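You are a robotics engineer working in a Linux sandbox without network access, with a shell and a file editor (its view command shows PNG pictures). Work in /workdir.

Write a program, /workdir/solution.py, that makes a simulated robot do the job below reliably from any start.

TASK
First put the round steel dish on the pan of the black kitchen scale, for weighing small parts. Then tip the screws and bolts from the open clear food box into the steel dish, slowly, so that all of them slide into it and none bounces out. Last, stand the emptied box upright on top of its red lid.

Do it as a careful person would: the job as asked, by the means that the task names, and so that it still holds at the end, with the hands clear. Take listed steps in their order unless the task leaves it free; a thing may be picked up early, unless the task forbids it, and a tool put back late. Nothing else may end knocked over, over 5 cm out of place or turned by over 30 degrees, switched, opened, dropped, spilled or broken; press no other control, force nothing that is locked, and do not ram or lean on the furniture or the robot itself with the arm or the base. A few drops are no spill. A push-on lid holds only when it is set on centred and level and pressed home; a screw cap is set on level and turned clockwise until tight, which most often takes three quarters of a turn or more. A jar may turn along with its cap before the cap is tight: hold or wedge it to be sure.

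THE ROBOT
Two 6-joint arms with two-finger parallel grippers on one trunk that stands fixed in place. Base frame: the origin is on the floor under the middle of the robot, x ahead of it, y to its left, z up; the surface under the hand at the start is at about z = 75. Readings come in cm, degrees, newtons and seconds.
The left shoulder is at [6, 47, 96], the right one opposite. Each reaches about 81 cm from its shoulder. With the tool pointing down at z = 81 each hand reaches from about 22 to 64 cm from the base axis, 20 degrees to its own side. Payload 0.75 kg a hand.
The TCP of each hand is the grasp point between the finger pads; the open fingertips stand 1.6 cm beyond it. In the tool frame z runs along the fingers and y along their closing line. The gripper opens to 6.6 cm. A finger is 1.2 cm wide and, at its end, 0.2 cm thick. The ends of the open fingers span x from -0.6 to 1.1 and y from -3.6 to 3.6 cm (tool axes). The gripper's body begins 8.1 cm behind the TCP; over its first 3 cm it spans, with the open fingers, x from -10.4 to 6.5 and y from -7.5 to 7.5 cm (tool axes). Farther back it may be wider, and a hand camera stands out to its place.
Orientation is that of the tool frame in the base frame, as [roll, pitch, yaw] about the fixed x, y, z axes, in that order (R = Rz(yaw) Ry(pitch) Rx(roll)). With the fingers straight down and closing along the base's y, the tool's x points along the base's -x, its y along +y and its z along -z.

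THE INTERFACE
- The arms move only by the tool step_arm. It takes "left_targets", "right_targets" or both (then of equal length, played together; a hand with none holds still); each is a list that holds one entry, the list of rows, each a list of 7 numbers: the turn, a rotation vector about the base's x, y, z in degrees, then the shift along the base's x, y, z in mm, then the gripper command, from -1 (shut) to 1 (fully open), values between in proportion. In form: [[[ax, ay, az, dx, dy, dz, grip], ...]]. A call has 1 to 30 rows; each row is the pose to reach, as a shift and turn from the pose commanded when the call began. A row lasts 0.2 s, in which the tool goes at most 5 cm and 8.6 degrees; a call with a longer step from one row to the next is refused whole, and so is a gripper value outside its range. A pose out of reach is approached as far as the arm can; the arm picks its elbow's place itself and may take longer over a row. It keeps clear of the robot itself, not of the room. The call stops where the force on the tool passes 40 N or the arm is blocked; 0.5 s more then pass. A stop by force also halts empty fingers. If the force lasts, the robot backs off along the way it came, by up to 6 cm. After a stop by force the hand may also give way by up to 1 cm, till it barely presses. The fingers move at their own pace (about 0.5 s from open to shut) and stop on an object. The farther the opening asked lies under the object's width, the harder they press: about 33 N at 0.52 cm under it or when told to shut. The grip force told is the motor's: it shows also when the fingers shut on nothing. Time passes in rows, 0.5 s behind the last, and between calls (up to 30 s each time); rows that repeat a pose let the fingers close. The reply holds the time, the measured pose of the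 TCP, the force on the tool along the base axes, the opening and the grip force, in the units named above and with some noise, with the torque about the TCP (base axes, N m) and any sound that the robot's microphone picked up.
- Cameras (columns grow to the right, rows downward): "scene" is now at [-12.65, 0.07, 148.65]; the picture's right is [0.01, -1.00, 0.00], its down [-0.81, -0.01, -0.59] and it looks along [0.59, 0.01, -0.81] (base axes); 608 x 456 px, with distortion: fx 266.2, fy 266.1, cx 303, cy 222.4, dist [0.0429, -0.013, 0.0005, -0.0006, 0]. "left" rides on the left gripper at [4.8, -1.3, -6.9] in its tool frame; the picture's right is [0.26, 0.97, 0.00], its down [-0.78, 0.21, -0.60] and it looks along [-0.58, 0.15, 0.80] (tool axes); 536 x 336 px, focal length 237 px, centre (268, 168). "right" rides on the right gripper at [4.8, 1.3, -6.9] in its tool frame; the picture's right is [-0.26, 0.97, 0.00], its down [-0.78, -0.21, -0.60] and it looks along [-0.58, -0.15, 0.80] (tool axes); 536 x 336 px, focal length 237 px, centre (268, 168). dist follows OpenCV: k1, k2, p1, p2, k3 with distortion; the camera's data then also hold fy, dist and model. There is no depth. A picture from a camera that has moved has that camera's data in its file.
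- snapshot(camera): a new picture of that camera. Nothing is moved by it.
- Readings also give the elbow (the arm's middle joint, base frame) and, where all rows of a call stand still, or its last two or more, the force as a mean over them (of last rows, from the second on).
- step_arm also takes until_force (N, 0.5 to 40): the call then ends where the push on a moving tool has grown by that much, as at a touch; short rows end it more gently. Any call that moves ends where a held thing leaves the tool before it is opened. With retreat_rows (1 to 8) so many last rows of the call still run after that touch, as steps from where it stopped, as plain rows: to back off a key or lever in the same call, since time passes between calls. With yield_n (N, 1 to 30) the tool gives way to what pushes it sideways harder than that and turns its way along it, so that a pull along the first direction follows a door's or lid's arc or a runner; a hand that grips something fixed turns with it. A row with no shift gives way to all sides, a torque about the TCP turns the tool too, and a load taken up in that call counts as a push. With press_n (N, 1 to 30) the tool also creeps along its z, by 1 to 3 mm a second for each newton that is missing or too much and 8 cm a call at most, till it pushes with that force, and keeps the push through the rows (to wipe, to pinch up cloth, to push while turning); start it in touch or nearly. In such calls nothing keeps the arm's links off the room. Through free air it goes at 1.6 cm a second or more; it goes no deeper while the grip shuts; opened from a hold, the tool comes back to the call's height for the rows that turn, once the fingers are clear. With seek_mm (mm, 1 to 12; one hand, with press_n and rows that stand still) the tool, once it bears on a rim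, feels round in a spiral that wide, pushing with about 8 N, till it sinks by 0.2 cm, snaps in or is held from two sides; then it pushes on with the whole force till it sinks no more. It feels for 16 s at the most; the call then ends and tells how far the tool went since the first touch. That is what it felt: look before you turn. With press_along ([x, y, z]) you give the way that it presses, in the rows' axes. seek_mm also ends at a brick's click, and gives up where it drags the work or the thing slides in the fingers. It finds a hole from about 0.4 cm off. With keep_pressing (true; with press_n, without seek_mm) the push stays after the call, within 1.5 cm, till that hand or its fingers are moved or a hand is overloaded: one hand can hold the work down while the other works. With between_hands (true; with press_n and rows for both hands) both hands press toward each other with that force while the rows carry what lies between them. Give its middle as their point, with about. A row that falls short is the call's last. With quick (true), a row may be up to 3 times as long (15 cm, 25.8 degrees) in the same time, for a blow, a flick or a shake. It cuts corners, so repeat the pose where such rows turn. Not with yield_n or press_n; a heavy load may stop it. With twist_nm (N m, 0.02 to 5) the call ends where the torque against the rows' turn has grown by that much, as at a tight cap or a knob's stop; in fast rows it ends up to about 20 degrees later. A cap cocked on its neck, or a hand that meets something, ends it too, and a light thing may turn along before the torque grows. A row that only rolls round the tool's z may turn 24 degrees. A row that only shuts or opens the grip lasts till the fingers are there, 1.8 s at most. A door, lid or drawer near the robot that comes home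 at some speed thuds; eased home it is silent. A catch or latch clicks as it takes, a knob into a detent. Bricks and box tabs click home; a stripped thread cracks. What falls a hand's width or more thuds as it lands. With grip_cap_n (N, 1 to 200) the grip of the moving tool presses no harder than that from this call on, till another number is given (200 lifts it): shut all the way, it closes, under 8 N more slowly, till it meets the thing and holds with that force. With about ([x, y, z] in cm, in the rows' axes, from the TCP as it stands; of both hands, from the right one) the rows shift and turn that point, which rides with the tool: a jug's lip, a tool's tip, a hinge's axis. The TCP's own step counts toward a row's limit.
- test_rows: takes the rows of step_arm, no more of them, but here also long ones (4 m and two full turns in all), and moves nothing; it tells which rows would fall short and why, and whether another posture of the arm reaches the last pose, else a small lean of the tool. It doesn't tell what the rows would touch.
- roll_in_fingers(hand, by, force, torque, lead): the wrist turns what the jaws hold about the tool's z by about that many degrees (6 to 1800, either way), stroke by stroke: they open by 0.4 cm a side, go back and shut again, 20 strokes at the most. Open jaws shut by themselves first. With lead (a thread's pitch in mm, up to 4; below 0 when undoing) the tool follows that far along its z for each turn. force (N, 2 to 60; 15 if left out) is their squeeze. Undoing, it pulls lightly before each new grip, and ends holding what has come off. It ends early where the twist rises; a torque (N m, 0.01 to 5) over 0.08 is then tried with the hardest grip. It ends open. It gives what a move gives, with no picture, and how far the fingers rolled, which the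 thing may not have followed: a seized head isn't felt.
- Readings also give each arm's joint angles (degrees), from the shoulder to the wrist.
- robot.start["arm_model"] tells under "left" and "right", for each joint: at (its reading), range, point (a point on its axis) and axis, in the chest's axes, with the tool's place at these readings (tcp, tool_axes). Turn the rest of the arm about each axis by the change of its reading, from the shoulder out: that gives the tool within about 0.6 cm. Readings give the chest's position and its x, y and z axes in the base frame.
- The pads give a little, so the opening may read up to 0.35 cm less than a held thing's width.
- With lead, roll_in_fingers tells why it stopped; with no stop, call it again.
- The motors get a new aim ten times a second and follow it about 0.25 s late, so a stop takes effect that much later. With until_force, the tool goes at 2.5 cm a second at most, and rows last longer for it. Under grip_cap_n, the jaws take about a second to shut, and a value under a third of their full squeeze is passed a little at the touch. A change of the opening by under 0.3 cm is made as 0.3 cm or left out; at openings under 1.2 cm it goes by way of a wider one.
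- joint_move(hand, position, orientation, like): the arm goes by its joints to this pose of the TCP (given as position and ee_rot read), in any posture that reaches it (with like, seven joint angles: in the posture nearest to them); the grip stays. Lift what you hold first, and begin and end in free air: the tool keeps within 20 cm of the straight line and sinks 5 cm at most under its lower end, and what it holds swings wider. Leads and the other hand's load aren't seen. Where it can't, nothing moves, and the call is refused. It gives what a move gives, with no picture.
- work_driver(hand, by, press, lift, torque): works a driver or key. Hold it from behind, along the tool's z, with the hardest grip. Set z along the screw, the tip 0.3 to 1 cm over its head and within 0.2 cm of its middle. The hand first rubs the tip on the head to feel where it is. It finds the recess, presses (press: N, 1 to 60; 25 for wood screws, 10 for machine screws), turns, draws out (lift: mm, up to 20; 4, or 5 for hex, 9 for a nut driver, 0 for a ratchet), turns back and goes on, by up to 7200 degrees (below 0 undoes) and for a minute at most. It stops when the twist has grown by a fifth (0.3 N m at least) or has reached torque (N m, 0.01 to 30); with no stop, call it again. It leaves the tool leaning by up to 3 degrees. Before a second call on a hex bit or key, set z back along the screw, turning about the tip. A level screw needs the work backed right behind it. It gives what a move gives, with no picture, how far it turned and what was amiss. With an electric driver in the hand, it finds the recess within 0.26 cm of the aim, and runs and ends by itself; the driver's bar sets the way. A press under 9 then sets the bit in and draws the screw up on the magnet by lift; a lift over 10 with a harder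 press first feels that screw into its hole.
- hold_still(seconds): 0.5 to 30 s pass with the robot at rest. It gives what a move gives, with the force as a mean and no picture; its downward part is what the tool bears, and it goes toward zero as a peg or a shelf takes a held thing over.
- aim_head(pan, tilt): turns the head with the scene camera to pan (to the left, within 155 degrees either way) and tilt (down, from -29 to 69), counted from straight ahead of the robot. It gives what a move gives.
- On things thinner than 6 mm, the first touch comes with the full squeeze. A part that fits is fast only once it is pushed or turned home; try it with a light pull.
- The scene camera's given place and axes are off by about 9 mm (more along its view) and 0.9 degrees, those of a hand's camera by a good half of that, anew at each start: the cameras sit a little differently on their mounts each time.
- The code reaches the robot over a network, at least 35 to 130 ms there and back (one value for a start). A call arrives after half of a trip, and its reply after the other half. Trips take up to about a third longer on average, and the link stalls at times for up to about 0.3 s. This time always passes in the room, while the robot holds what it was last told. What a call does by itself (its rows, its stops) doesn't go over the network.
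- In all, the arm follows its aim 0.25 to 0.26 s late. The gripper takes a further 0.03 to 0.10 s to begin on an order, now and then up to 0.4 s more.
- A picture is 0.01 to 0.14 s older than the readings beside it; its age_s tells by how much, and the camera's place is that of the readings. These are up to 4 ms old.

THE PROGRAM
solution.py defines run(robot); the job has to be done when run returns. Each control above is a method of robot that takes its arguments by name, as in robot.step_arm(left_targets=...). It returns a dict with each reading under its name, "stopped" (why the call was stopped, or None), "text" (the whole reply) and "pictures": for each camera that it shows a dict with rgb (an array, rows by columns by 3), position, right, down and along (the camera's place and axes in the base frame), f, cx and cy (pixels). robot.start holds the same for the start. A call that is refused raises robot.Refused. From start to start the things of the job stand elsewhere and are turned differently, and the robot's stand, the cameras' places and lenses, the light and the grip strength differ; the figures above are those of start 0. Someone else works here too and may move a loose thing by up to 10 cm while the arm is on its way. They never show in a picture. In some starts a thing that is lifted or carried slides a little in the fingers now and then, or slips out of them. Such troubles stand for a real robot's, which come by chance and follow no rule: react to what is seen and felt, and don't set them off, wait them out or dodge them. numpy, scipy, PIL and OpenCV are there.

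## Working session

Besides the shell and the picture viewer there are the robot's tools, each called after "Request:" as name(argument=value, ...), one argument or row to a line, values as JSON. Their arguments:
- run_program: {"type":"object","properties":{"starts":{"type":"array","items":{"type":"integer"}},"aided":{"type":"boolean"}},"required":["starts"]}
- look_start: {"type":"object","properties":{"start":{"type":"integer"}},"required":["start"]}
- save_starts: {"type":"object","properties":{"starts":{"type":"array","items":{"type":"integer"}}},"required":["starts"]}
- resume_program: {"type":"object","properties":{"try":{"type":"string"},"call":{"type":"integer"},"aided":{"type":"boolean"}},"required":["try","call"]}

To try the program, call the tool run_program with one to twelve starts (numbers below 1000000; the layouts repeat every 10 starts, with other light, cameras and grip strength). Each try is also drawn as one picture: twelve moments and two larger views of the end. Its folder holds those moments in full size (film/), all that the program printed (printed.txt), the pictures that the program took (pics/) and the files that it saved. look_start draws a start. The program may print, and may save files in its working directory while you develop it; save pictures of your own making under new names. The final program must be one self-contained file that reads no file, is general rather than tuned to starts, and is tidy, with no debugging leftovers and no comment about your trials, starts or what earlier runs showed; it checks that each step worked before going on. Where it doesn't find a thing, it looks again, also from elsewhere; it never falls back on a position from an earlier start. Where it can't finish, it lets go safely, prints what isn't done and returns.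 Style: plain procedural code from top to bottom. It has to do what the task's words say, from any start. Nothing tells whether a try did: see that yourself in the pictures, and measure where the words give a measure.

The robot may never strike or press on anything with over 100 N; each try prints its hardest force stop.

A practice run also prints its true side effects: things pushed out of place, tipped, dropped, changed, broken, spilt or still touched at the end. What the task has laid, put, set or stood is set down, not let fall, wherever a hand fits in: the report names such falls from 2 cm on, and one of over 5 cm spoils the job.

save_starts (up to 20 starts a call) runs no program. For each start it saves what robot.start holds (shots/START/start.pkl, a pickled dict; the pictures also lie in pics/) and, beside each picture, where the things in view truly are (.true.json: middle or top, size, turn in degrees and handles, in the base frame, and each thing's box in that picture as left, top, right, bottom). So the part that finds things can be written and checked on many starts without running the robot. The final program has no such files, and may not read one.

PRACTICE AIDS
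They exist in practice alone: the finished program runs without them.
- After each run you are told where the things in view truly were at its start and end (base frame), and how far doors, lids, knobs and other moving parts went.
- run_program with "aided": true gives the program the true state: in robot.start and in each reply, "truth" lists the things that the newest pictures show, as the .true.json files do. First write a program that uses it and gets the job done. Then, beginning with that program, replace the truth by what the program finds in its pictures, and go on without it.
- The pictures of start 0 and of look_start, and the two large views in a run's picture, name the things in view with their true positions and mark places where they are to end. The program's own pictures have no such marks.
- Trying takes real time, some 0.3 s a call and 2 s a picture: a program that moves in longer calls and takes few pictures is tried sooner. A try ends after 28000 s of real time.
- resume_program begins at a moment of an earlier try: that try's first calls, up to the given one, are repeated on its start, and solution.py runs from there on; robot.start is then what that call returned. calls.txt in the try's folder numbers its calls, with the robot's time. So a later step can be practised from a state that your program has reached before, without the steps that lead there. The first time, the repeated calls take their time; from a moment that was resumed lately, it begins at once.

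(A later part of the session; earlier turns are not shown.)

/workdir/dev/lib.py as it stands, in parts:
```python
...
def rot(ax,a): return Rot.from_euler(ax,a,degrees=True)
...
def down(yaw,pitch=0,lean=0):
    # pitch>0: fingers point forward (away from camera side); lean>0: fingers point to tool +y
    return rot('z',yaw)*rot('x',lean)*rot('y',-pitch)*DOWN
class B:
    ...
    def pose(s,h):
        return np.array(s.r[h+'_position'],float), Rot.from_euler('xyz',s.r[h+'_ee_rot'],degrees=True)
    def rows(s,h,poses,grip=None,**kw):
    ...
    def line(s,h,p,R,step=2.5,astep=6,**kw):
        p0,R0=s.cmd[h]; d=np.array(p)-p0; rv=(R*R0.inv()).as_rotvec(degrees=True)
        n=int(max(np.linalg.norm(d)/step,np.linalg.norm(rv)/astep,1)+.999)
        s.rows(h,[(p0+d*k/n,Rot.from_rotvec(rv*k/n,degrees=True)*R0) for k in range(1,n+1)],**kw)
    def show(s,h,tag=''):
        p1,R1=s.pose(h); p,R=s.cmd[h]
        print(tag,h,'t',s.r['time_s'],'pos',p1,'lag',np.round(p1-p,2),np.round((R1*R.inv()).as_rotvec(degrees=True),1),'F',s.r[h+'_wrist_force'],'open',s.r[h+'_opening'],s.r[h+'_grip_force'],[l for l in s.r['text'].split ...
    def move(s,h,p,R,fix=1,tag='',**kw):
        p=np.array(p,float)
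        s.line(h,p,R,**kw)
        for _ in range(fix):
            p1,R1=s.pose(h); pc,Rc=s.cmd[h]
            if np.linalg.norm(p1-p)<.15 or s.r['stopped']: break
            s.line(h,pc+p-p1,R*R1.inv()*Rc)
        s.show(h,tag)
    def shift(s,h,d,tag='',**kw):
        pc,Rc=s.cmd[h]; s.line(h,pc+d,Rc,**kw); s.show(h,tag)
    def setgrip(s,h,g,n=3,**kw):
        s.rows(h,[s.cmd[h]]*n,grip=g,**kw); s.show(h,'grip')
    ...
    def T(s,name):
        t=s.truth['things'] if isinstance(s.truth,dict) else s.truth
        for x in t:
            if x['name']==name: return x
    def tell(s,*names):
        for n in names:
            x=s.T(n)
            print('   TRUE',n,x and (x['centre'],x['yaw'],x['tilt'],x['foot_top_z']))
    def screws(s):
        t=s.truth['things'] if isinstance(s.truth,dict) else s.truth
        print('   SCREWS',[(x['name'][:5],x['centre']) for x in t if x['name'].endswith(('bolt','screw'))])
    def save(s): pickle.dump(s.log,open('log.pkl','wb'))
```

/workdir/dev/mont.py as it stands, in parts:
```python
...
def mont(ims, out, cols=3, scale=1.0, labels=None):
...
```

Request:
run_program(
  starts=[0],
  aided=true,
)

```text
start 0: the program ran to its end; ended at 88 s after 66 calls; force stops 0; side effects: none; picture: runs/004_start0/film.png
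truly, at the start (base frame, cm): steel parts dish middle [36.4, -27.5, 77.1], turned -144.0 degrees; kitchen scale pan top [41.8, -1.0, 76.8], turned -90.0 degrees; food box middle [38.0, 18.0, 78.0], turned 0.0 degrees; steel bolt middle [38.3, 19.2, 75.6], turned -90.0 degrees; brass bolt middle [35.2, 19.2, 75.6], turned -90.0 degrees; nylon wing screw middle [41.0, 18.0, 75.7], turned -90.0 degrees; nylon wing screw middle [32.6, 17.1, 75.7], turned -90.0 degrees; lid middle [57.0, 19.9, 76.3], turned -90.0 degrees; kitchen scale tare button middle [31.4, -6.5, 76.9], slid to -0.0 (shut 0.0, open 0.2); kitchen scale middle [40.0, -1.0, 75.9], turned -90.0 degrees; pliers middle [55.8, -21.7, 75.8], turned -118.0 degrees
truly, at the end (base frame, cm): steel parts dish middle [42.2, 0.0, 78.9], turned -119.0 degrees; kitchen scale pan top [41.8, -1.0, 76.8], turned -90.0 degrees; food box middle [57.2, 20.1, 80.2], turned -90.0 degrees; steel bolt middle [41.9, 2.9, 78.4], turned -77.0 degrees; nylon wing screw middle [40.7, 4.4, 78.5], turned 71.0 degrees; lid middle [57.0, 19.9, 76.3], turned -90.0 degrees; cross screwdriver middle [65.5, 55.6, 75.7], turned 120.0 degrees; kitchen scale tare button middle [31.4, -6.5, 76.9], slid to -0.0 (shut 0.0, open 0.2); kitchen scale middle [40.0, -1.0, 75.9], turned -90.0 degrees; pliers middle [55.8, -21.7, 75.8], turned -118.0 degrees; zip bag middle [65.6, 59.5, 75.7]; compartment box lid middle [75.0, 56.8, 78.0], turned to 181.0 degrees (shut 0.0, open 181.0); servo lead hank middle [83.9, 49.9, 76.4], turned -107.0 degrees; foam repair panel middle [55.0, -43.5, 75.8], turned -76.0 degrees; water bowl middle [95.5, 22.5, 77.9], turned -90.0 degrees; servo lead hank middle [86.2, 57.5, 76.4], turned -107.0 degrees
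truly, parts that move: kitchen scale tare button slides from 0 (shut) to 2 (open) mm: -0 at the start, -0 to -0 on the way, -0 at the end; servo tester knob turns from -120 (shut) to 120 (open) degrees: -120 at the start, -120 to -120 on the way, -120 at the end; compartment box lid turns from 0 (shut) to 181 (open) degrees: 181 at the start, 181 to 181 on the way, 181 at the end
, 3.3] open 0.32 32.8 []
   TRUE food box ([37.9, -1.5, 89.9], -57.0, 97, [80.3, 99.5])
   TRUE steel parts dish ([42.3, -0.1, 78.9], -121.0, 0, [76.8, 81.0])
[39.7 -1.8 91.1]
   SCREWS [('steel', [42.0, 2.8, 78.4]), ('brass', [44.0, 3.2, 78.4]), ('nylon', [41.6, -2.6, 78.5])]
110 left t 64.8 pos [40.26  4.86 96.89] lag [-0.14 -0.02  0.01] [ 0.6  1.1 -0.1] F [-13.5, 6.9, 5.2] open 0.32 33.1 []
   TRUE food box ([38.7, -0.5, 90.0], -74.0, 107, [80.3, 99.8])
   TRUE steel parts dish ([42.3, -0.1, 78.9], -121.0, 0, [76.8, 81.0])
[40.7 -0.6 91.2]
   SCREWS []
120 left t 67.5 pos [41.74  6.66 96.01] lag [-0.25 -0.12  0.04] [0.8 1.  0. ] F [-14.0, 6.0, 6.6] open 0.32 32.8 []
   TRUE food box ([39.5, 0.4, 90.0], -86.0, 117, [80.4, 99.6])
   TRUE steel parts dish ([42.3, -0.1, 78.9], -121.0, 0, [76.8, 81.0])
[41.7  0.6 91.1]
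   SCREWS []
 left t 73.2 pos [28.96 -8.43 92.82] lag [ 0.04  0.36 -0.03] [0.1 0.8 0.2] F [-10.9, 19.9, -3.2] open 0.32 32.9 []
 left t 76.7 pos [37.63 22.65 89.24] lag [-0.12  0.13 -0.6 ] [ 1.1  3.  -0.2] F [11.9, -8.3, -3.4] open 0.32 33.5 []
 left t 80.6 pos [56.99 27.72 86.66] lag [-0.08  0.06 -0.14] [ 1.1  1.8 -0.3] F [9.1, -2.9, 2.9] open 0.32 33.2 []
   TRUE food box ([57.4, 20.2, 84.1], -89.0, 2, [80.7, 87.4])
[15.5, 50.2, 0.0, 48.9, 14.4, 87.5, -162.2]
 left t 81.8 pos [57.13 27.74 84.3 ] lag [0.06 0.08 0.5 ] [ 1.   1.2 -0.3] F [3.2, -1.3, 5.6] open 0.32 32.9 []
   TRUE food box ([57.6, 20.2, 81.8], -89.0, 2, [78.4, 85.2])
STOP stopped in row 10 (left hand): the force on the tool changed by as much as was asked; the commanded pose now lies on the row's line, as far along as the tool got
 left t 84.6 pos [56.95 27.8  82.88] lag [0. 0. 0.] [0. 0. 0.] F [-7.5, 2.2, -0.9] open 0.32 32.7 ["stopped in row 10 (left hand): the force on the tool changed by as much as was asked; the commanded pose now lies on the row's line, as far along as the tool got"]
   TRUE food box ([57.4, 20.2, 80.4], -89.0, 2, [77.0, 83.8])
   TRUE lid ([57.0, 19.9, 76.3], -90.0, 3, [75.0, 77.7])
grip left t 86.2 pos [56.89 27.81 82.89] lag [-0.06  0.01  0.01] [-0.   0.2  0. ] F [-1.7, 0.1, -0.9] open 2.32 0.0 []
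   TRUE food box ([57.2, 20.1, 80.2], -90.0, 6, [76.2, 84.1])
   TRUE lid ([57.0, 19.9, 76.3], -90.0, 3, [75.0, 77.7])
 left t 87.6 pos [56.76 27.84 89.11] lag [-0.19  0.04 -1.77] [0.6 2.4 0.3] F [1.9, 0.1, -6.8] open 2.32 0.0 []
   TRUE food box ([57.2, 20.1, 80.2], -90.0, 6, [76.2, 84.1])
   TRUE lid ([57.0, 19.9, 76.3], -90.0, 3, [75.0, 77.7])
   SCREWS []
```

```bash
cd /workdir; d=$(ls -d runs/* | tail -1); grep -v '^left_\|^right_' $d/printed.txt | cut -c1-200; ls $d/pics/ | grep png | tr '\n' ' '
```

```text
 left t 3.1 pos [ 25.25  39.97 105.64] lag [ 0.25 -0.03  0.64] [-0.4  0.1  0.1] F [9.7, -4.8, 3.8] open 6.61 0.1 []
 right t 7.2 pos [ 36.32 -36.25  83.2 ] lag [-0.22  0.04  0.73] [ 1.  -0.6 -0.1] F [-0.9, 0.7, 5.9] open 4.3 0.0 []
   TRUE steel parts dish ([36.4, -27.5, 77.1], -144.0, 0, [75.0, 79.2])
 right t 9.6 pos [ 36.29 -34.4   78.55] lag [-0.08 -0.14  0.76] [ 1.  -0.3 -0.5] F [-1.5, -0.8, 6.2] open 4.3 0.0 []
   TRUE steel parts dish ([36.4, -27.5, 77.1], -144.0, 0, [75.0, 79.2])
grip right t 11.2 pos [ 36.39 -34.19  78.55] lag [0.02 0.07 0.76] [ 1.3 -0.1 -2. ] F [0.9, 1.4, 3.7] open 0.25 32.0 []
   TRUE steel parts dish ([34.4, -27.4, 77.2], -124.0, 1, [74.9, 79.4])
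 right t 13.0 pos [ 35.56 -34.59  83.06] lag [-0.81 -0.33 -0.73] [ 0.3  1.6 -0.5] F [-1.2, 0.0, -13.0] open 0.25 32.8 []
   TRUE steel parts dish ([33.5, -28.0, 81.2], -122.0, 4, [78.4, 83.9])
   TRUE steel parts dish ([33.5, -28.0, 81.2], -122.0, 4, [78.4, 83.9])
 right t 16.9 pos [43.91 -7.48 83.09] lag [-0.33 -0.62 -0.33] [-0.4  0.4 -0.2] F [-13.9, -12.8, -1.2] open 0.25 32.9 []
   TRUE steel parts dish ([42.3, -0.3, 81.1], -124.0, 5, [78.4, 83.9])
 right t 17.7 pos [44.01 -7.42 81.55] lag [-0.23 -0.56 -0.07] [-0.5  0.4 -0.2] F [-1.9, -2.9, 2.7] open 0.25 33.2 []
   TRUE steel parts dish ([42.3, -0.2, 79.6], -123.0, 5, [76.9, 82.3])
STOP stopped in row 7 (right hand): the force on the tool changed by as much as was asked; the commanded pose now lies on the row's line, as far along as the tool got
 right t 19.7 pos [44.18 -7.27 80.85] lag [0. 0. 0.] [0. 0. 0.] F [3.6, 2.1, -1.8] open 0.25 33.0 ["stopped in row 7 (right hand): the force on the tool changed by as much as was asked; the commanded 
   TRUE steel parts dish ([42.4, -0.1, 79.2], -123.0, 4, [76.4, 81.9])
time_s: 19.7
right joints allow a turn about the tool's z of: [140.0, -200.0]
chest position: [0.0, -0.02, 96.0]
chest axes: [[1.0, 0.0, 0.0], [0.0, 1.0, 0.0], [0.0, 0.0, 1.0]]
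head pan, tilt: [0.5, 54.1]
stopped in row 7 (right hand): the force on the tool changed by as much as was asked; the commanded pose now lies on the row's line, as far along as the tool got
grip right t 21.1 pos [44.05 -7.29 80.8 ] lag [-0.13 -0.02 -0.05] [-0.1  0.1  0.1] F [8.1, 5.3, -1.0] open 2.36 0.1 []
   TRUE steel parts dish ([42.5, -0.1, 78.9], -123.0, 0, [76.8, 81.0])
 right t 22.5 pos [43.97 -9.77 87.47] lag [-0.21  0.37 -0.85] [-0.5  0.9 -0.2] F [13.1, 11.4, -4.4] open 2.36 0.0 []
   TRUE steel parts dish ([42.5, -0.1, 78.9], -123.0, 0, [76.8, 81.0])
 right t 25.4 pos [ 30.26 -24.46  98.5 ] lag [0.26 0.54 0.5 ] [0.5 1.8 0. ] F [10.9, 8.8, 0.1] open 6.61 0.0 []
   TRUE steel parts dish ([42.5, -0.1, 78.9], -123.0, 0, [76.8, 81.0])
 left t 30.1 pos [28.07 19.95 91.61] lag [-0.22  0.48  0.62] [ 0.1  1.3 -0.2] F [-5.1, 8.4, 1.0] open 4.3 0.1 []
 left t 32.2 pos [29.68 18.99 84.73] lag [0.17 0.1  0.85] [-0.4  0.8 -0.3] F [1.3, -1.3, 7.0] open 4.3 0.0 []
 left t 34.7 pos [30.79 18.02 80.1 ] lag [-0.23  0.46  0.7 ] [0.4 1.2 0.1] F [-6.0, 8.7, 5.5] open 4.3 0.0 []
   TRUE food box ([38.0, 18.0, 78.0], 0.0, 0, [75.0, 81.1])
grip left t 36.3 pos [30.84 17.86 80.09] lag [-0.18  0.3   0.69] [-0.   1.1 -0.1] F [-5.5, 7.8, 4.4] open 0.32 33.4 []
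   TRUE food box ([38.5, 17.3, 78.3], -5.0, 2, [74.9, 81.7])
 left t 38.8 pos [30.61 18.22 87.47] lag [-0.41  0.66 -0.93] [ 1.6  2.4 -0.2] F [0.2, -1.8, -11.4] open 0.32 32.3 []
   TRUE food box ([38.4, 17.9, 85.6], -4.0, 4, [82.2, 89.0])
 left t 43.3 pos [28.89 -8.43 92.12] lag [ 0.15  0.59 -0.19] [ 0.5  0.5 -0.2] F [-8.8, 20.7, -3.1] open 0.32 33.1 []
   TRUE food box ([35.0, -6.3, 87.4], 20.0, 22, [81.1, 93.6])
   SCREWS [('steel', [35.4, -3.4, 83.9]), ('brass', [35.2, -3.9, 84.1]), ('nylon', [37.6, -3.9, 83.5])]
[35.02492363 -7.34701511 87.85632787]
45 left t 47.9 pos [30.8  -6.74 93.45] lag [ 0.37  0.25 -1.87] [ 1.9  0.8 -0.2] F [13.8, -17.4, -0.1] open 0.32 33.3 []
   TRUE food box ([35.4, -5.7, 86.8], 16.0, 40, [78.5, 95.1])
   TRUE steel parts dish ([42.5, -0.2, 79.1], -124.0, 3, [76.6, 81.5])
[35.5 -6.7 89.3]
   SCREWS [('steel', [37.8, -3.7, 81.1]), ('brass', [37.8, -4.1, 81.3]), ('nylon', [38.4, -5.1, 81.7]), ('nylon', [35.3, -3.6, 82.5])]
65 left t 52.6 pos [33.58 -3.61 95.06] lag [ 0.55  0.29 -1.7 ] [1.6 1.1 0.6] F [13.1, -11.9, -3.1] open 0.32 32.5 []
   TRUE food box ([36.3, -4.3, 87.2], 5.0, 60, [77.7, 96.8])
   TRUE steel parts dish ([42.3, -0.4, 79.4], -125.0, 8, [76.0, 82.9])
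[36.7 -5.4 89.9]
   SCREWS [('steel', [37.2, -3.9, 80.8]), ('brass', [37.3, -4.3, 81.1]), ('nylon', [38.0, -5.1, 81.6])]
80 left t 56.5 pos [35.41 -1.09 97.18] lag [0.04 0.02 0.27] [0.3 0.2 0.1] F [0.3, -2.5, 3.1] open 0.32 32.8 []
   TRUE food box ([36.6, -3.6, 89.1], -17.0, 77, [79.4, 98.9])
   TRUE steel parts dish ([42.3, -0.1, 78.9], -121.0, 0, [76.8, 81.0])
[37.9 -4.  90. ]
   SCREWS [('steel', [36.4, -4.6, 82.7]), ('brass', [36.6, -4.9, 83.0]), ('nylon', [37.3, -5.7, 83.6]), ('nylon', [34.6, -3.6, 84.8])]
90 left t 59.2 pos [36.97  0.94 97.46] lag [-0.07  0.06  0.1 ] [ 0.6  0.5 -0.2] F [-6.8, 2.9, 2.5] open 0.32 33.2 []
   TRUE food box ([37.2, -2.6, 89.5], -36.0, 87, [80.1, 99.0])
   TRUE steel parts dish ([42.3, -0.1, 78.9], -121.0, 0, [76.8, 81.0])
[38.8 -2.9 90.6]
   SCREWS [('steel', [36.1, -4.4, 83.4]), ('brass', [36.4, -4.6, 83.7]), ('nylon', [37.2, -5.4, 84.3]), ('nylon', [34.6, -3.1, 85.5])]
100 left t 61.9 pos [38.58  2.95 97.36] lag [-0.15  0.05  0.01] [ 0.6  0.7 -0. ] F [-4.2, 1.7, 3.3] open 0.32 32.8 []
   TRUE food box ([37.9, -1.5, 89.9], -57.0, 97, [80.3, 99.5])
   TRUE steel parts dish ([42.3, -0.1, 78.9], -121.0, 0, [76.8, 81.0])
[39.7 -1.8 91.1]
   SCREWS [('steel', [42.0, 2.8, 78.4]), ('brass', [44.0, 3.2, 78.4]), ('nylon', [41.6, -2.6, 78.5])]
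110 left t 64.8 pos [40.26  4.86 96.89] lag [-0.14 -0.02  0.01] [ 0.6  1.1 -0.1] F [-13.5, 6.9, 5.2] open 0.32 33.1 []
   TRUE food box ([38.7, -0.5, 90.0], -74.0, 107, [80.3, 99.8])
   TRUE steel parts dish ([42.3, -0.1, 78.9], -121.0, 0, [76.8, 81.0])
[40.7 -0.6 91.2]
   SCREWS []
120 left t 67.5 pos [41.74  6.66 96.01] lag [-0.25 -0.12  0.04] [0.8 1.  0. ] F [-14.0, 6.0, 6.6] open 0.32 32.8 []
   TRUE food box ([39.5, 0.4, 90.0], -86.0, 117, [80.4, 99.6])
   TRUE steel parts dish ([42.3, -0.1, 78.9], -121.0, 0, [76.8, 81.0])
[41.7  0.6 91.1]
   SCREWS []
 left t 73.2 pos [28.96 -8.43 92.82] lag [ 0.04  0.36 -0.03] [0.1 0.8 0.2] F [-10.9, 19.9, -3.2] open 0.32 32.9 []
 left t 76.7 pos [37.63 22.65 89.24] lag [-0.12  0.13 -0.6 ] [ 1.1  3.  -0.2] F [11.9, -8.3, -3.4] open 0.32 33.5 []
 left t 80.6 pos [56.99 27.72 86.66] lag [-0.08  0.06 -0.14] [ 1.1  1.8 -0.3] F [9.1, -2.9, 2.9] open 0.32 33.2 []
   TRUE food box ([57.4, 20.2, 84.1], -89.0, 2, [80.7, 87.4])
[15.5, 50.2, 0.0, 48.9, 14.4, 87.5, -162.2]
 left t 81.8 pos [57.13 27.74 84.3 ] lag [0.06 0.08 0.5 ] [ 1.   1.2 -0.3] F [3.2, -1.3, 5.6] open 0.32 32.9 []
   TRUE food box ([57.6, 20.2, 81.8], -89.0, 2, [78.4, 85.2])
STOP stopped in row 10 (left hand): the force on the tool changed by as much as was asked; the commanded pose now lies on the row's line, as far along as the tool got
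 left t 84.6 pos [56.95 27.8  82.88] lag [0. 0. 0.] [0. 0. 0.] F [-7.5, 2.2, -0.9] open 0.32 32.7 ["stopped in row 10 (left hand): the force on the tool changed by as much as was asked; the commanded 
   TRUE food box ([57.4, 20.2, 80.4], -89.0, 2, [77.0, 83.8])
   TRUE lid ([57.0, 19.9, 76.3], -90.0, 3, [75.0, 77.7])
grip left t 86.2 pos [56.89 27.81 82.89] lag [-0.06  0.01  0.01] [-0.   0.2  0. ] F [-1.7, 0.1, -0.9] open 2.32 0.0 []
   TRUE food box ([57.2, 20.1, 80.2], -90.0, 6, [76.2, 84.1])
   TRUE lid ([57.0, 19.9, 76.3], -90.0, 3, [75.0, 77.7])
 left t 87.6 pos [56.76 27.84 89.11] lag [-0.19  0.04 -1.77] [0.6 2.4 0.3] F [1.9, 0.1, -6.8] open 2.32 0.0 []
   TRUE food box ([57.2, 20.1, 80.2], -90.0, 6, [76.2, 84.1])
   TRUE lid ([57.0, 19.9, 76.3], -90.0, 3, [75.0, 77.7])
   SCREWS []
000_left.png 000_right.png 000_scene.png 002_scene.png 010_right.png 020_scene.png 023_left.png 027_left.png 031_left.png 034_left.png 035_scene.png 036_right.png 040_right.png 042_right.png 043_scene.png 044_left.png 046_right.png 049_right.png 051_right.png 052_scene.png 053_left.png 055_right.png 058_right.png 059_scene.png 060_left.png 067_scene.png 068_left.png 070_scene.png 071_left.png 076_left.png 077_scene.png 
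```

```bash
cd /workdir; python3 -c "
import cv2,numpy as np,sys
sys.path.insert(0,'dev'); from mont import mont
d='runs/004_start0/pics/'
def sc(n,x0=200,y0=140): return cv2.resize(cv2.imread(d+n+'_scene.png')[y0:y0+112,x0:x0+178],None,fx=3,fy=3,interpolation=cv2.INTER_CUBIC)
r=lambda n: cv2.imread(d+n+'.png')
mont([r('023_left'),r('034_left'),sc('035',170,150),r('042_right'),r('051_right'),r('058_right'),sc('043'),sc('059'),r('060_left'),sc('070',170,110),r('071_left'),sc('077',170,110)],'m.png')"
```

```text
(no output)
```

View /workdir/m.png

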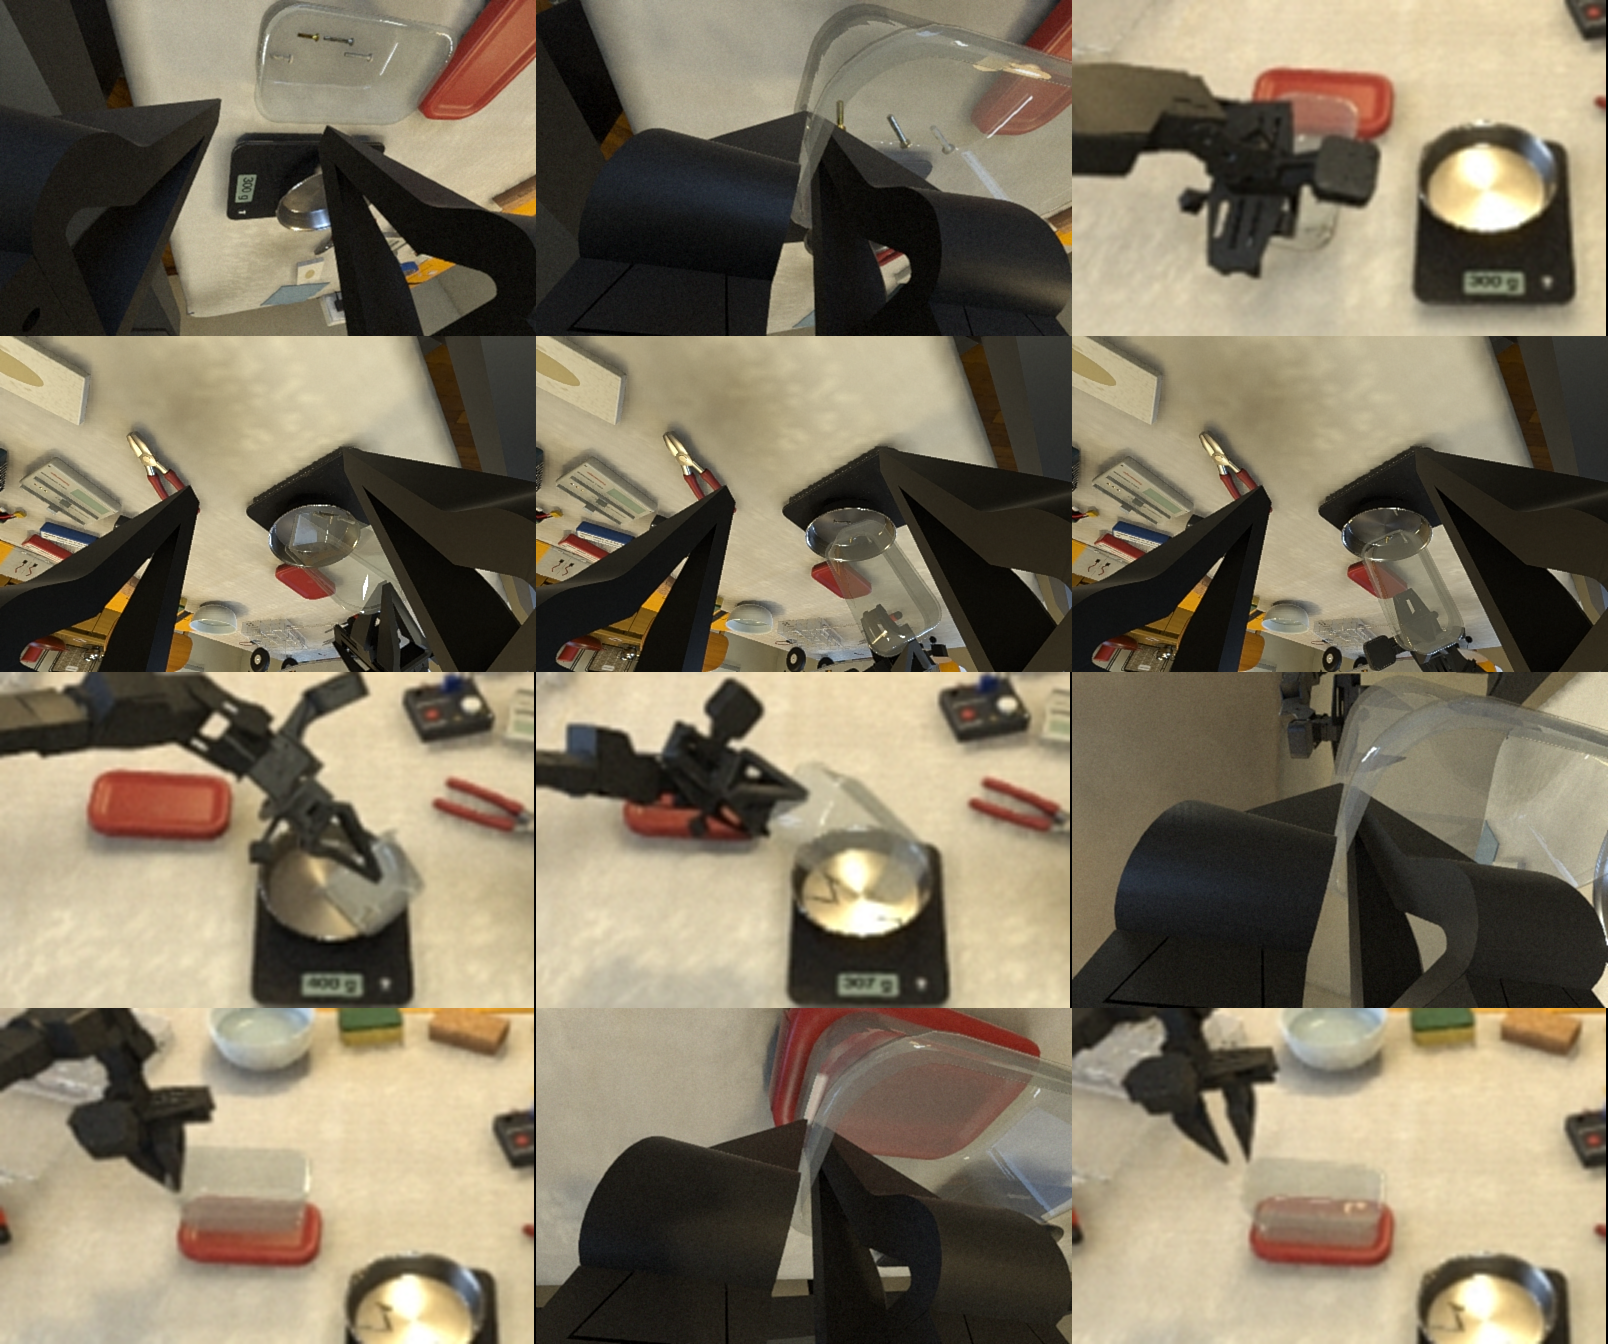

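```bash
cd /workdir; cat > solution.py <<'EOF'
import sys,os; sys.path.insert(0,'/workdir/dev')
from lib import *
def run(robot):
    b=B(robot)
    try: go(b)
    finally: b.save()
D='steel parts dish'; X='food box'
def C(b,n): return np.array(b.T(n)['centre'])
def go(b):
    N=int(os.getcwd().split('start')[-1]); H=[1,3,5][N%3]
    b.move('left',[25,40,105],down(0),fix=0)
    for k in range(3):
        for j in range(3):
            c=C(b,D); R=down(0,0,23)
            g=np.array([c[0],c[1]-6.8,78.7]); z=R.as_matrix()[:,2]
            b.move('right',g-z*6,R,grip=0.3); b.tell(D)
            if np.linalg.norm(C(b,D)-c)<.5: break
            print('MOVED dish')
        b.move('right',g,R,step=1); b.tell(D)
        b.setgrip('right',-1,4); b.tell(D)
        b.shift('right',[0,0,6.3],step=1); b.tell(D)
        pan=np.array(b.T('kitchen scale pan')['top'])
        if b.r['right_opening']>.1:
            c2=C(b,D); p,_=b.pose('right')
            b.move('right',p+[pan[0]-c2[0],pan[1]-c2[1],0],R); b.tell(D)
        if b.r['right_opening']>.1: break
        print('LOST dish'); b.shift('right',[0,0,8],grip=0.3)
    pan=np.array(b.T('kitchen scale pan')['top']); c2=C(b,D)
    b.shift('right',[pan[0]-c2[0],pan[1]-c2[1],-1.8]); b.tell(D)
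    b.shift('right',[0,0,-5],step=.2,until_force=5); b.tell(D)
    b.setgrip('right',-.3,4); b.tell(D)
    b.shift('right',-z*8); b.tell(D)
    b.move('right',[30,-25,98],down(60,10),fix=0,grip=1)
    e=-1; beta=30; yaw=20
    for k in range(3):
        for j in range(3):
            c=C(b,X); Rb=rot('z',b.T(X)['yaw'])
            G=(np.array([e*7.4,0,5.0]),rot('y',e*12)*down(-90,0))
            pb=np.array([c[0],c[1],75.]); R=Rb*G[1]; g=pb+Rb.apply(G[0]); z=R.as_matrix()[:,2]
            b.move('left',g-z*6,R,grip=0.3); b.tell(X)
            if np.linalg.norm(C(b,X)-c)<.5: break
            print('MOVED box')
        b.move('left',g,R,step=1); b.tell(X)
        b.setgrip('left',-1,4); b.tell(X)
        p,Rr=b.pose('left'); c=C(b,X); Rb=rot('z',b.T(X)['yaw']); pb=c-[0,0,3.05]
        G=(Rb.inv().apply(p-pb),Rb.inv()*Rr)
        def inhand():
            p,Rr=b.pose('left'); print('   INHAND',Rr.inv().apply(C(b,X)-p).round(1), 'worlderr',(C(b,X)-(p+(Rr*G[1].inv()).apply([0,0,3.05]-G[0]))).round(1))
        inhand()
        b.shift('left',[0,0,11],step=1); b.tell(X); inhand()
        if b.r['left_opening']>.1: break
        print('LOST box'); b.shift('left',[0,0,3],grip=0.3); b.screws()
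    dish=C(b,D)
    u=np.array([-e*np.cos(np.radians(beta)),np.sin(np.radians(beta)),0])
    lip=np.array([-e*5.6,np.sign(beta)*2.0,6.1])+2.5*u
    def at(th,up=0):
        Rb=rot('z',yaw)*Rot.from_rotvec(np.cross([0,0,1],u)*th,degrees=True)
        d=rot('z',yaw).apply(u)
        L=np.array([*dish[:2],81+H+up+max(0,6*np.cos(np.radians(th+14)))])-2*d
        pb=L-Rb.apply(lip)
        return Rb.apply(G[0])+pb,Rb*G[1],pb+Rb.apply([0,0,3.05])
    b.move('left',*at(25,3)[:2],fix=0,step=1.5,astep=3); b.tell(X); inhand()
    b.rows('left',[at(t,3)[:2] for t in np.arange(27,66,2)]); b.show('left'); b.tell(X); inhand()
    dish=C(b,D)
    bias=at(65,3)[2]-C(b,X)
    b.line('left',at(65)[0]+bias,at(65)[1],step=.5); bias+=at(65)[2]-C(b,X)
    for t0 in range(65,120,5):
        b.rows('left',[(at(t)[0]+bias,at(t)[1]) for t in np.arange(t0+1,t0+5.1,1)])
        err=at(t0+5)[2]-C(b,X); bias+=err*.7
        print(t0+5,b.T(X)['tilt'],'err',err.round(1),b.r['left_opening'],b.T(D)['tilt'],end=''); b.screws()
    inhand()
    b.rows('left',[(at(t,min(4,(120-t)/5))[0]+bias,at(t)[1]) for t in np.arange(116,24,-4)]); b.show('left'); inhand()
    lid=C(b,'lid'); Rb=rot('z',-90); pb=np.array([lid[0],lid[1],81])
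    Rm=rot('z',-20); b.move('left',Rm.apply(G[0])+[45,20,86],Rm*G[1],fix=0); inhand()
    b.move('left',Rb.apply(G[0])+pb,Rb*G[1]); b.tell(X,'lid'); print(b.r['left_joint angles']); inhand()
    d=C(b,'lid')-C(b,X); d[2]=-2
    b.shift('left',d); b.tell(X)
    d=C(b,'lid')-C(b,X); d[2]=-.5
    b.shift('left',d); b.tell(X)
    b.shift('left',[0,0,-4],step=.2,until_force=5); b.tell(X,'lid')
    b.setgrip('left',-.3,4); b.tell(X,'lid')
    b.shift('left',[0,0,8]); b.tell(X,'lid',D); b.screws()
    t=b.truth['things'] if isinstance(b.truth,dict) else b.truth
    sys.stdout.flush()
    print('\n'*1+'RESULT H',H,'screws',[(round(float(np.linalg.norm(np.array(x['centre'][:2])-C(b,D)[:2])),1),x['centre'][2]) for x in t if x['name'].endswith(('bolt','screw'))],'box',(C(b,X)-C(b,'lid')).round(1),b.T(X)['tilt'],b.T(X)['yaw'])
EOF
```

```text
(no output)
```

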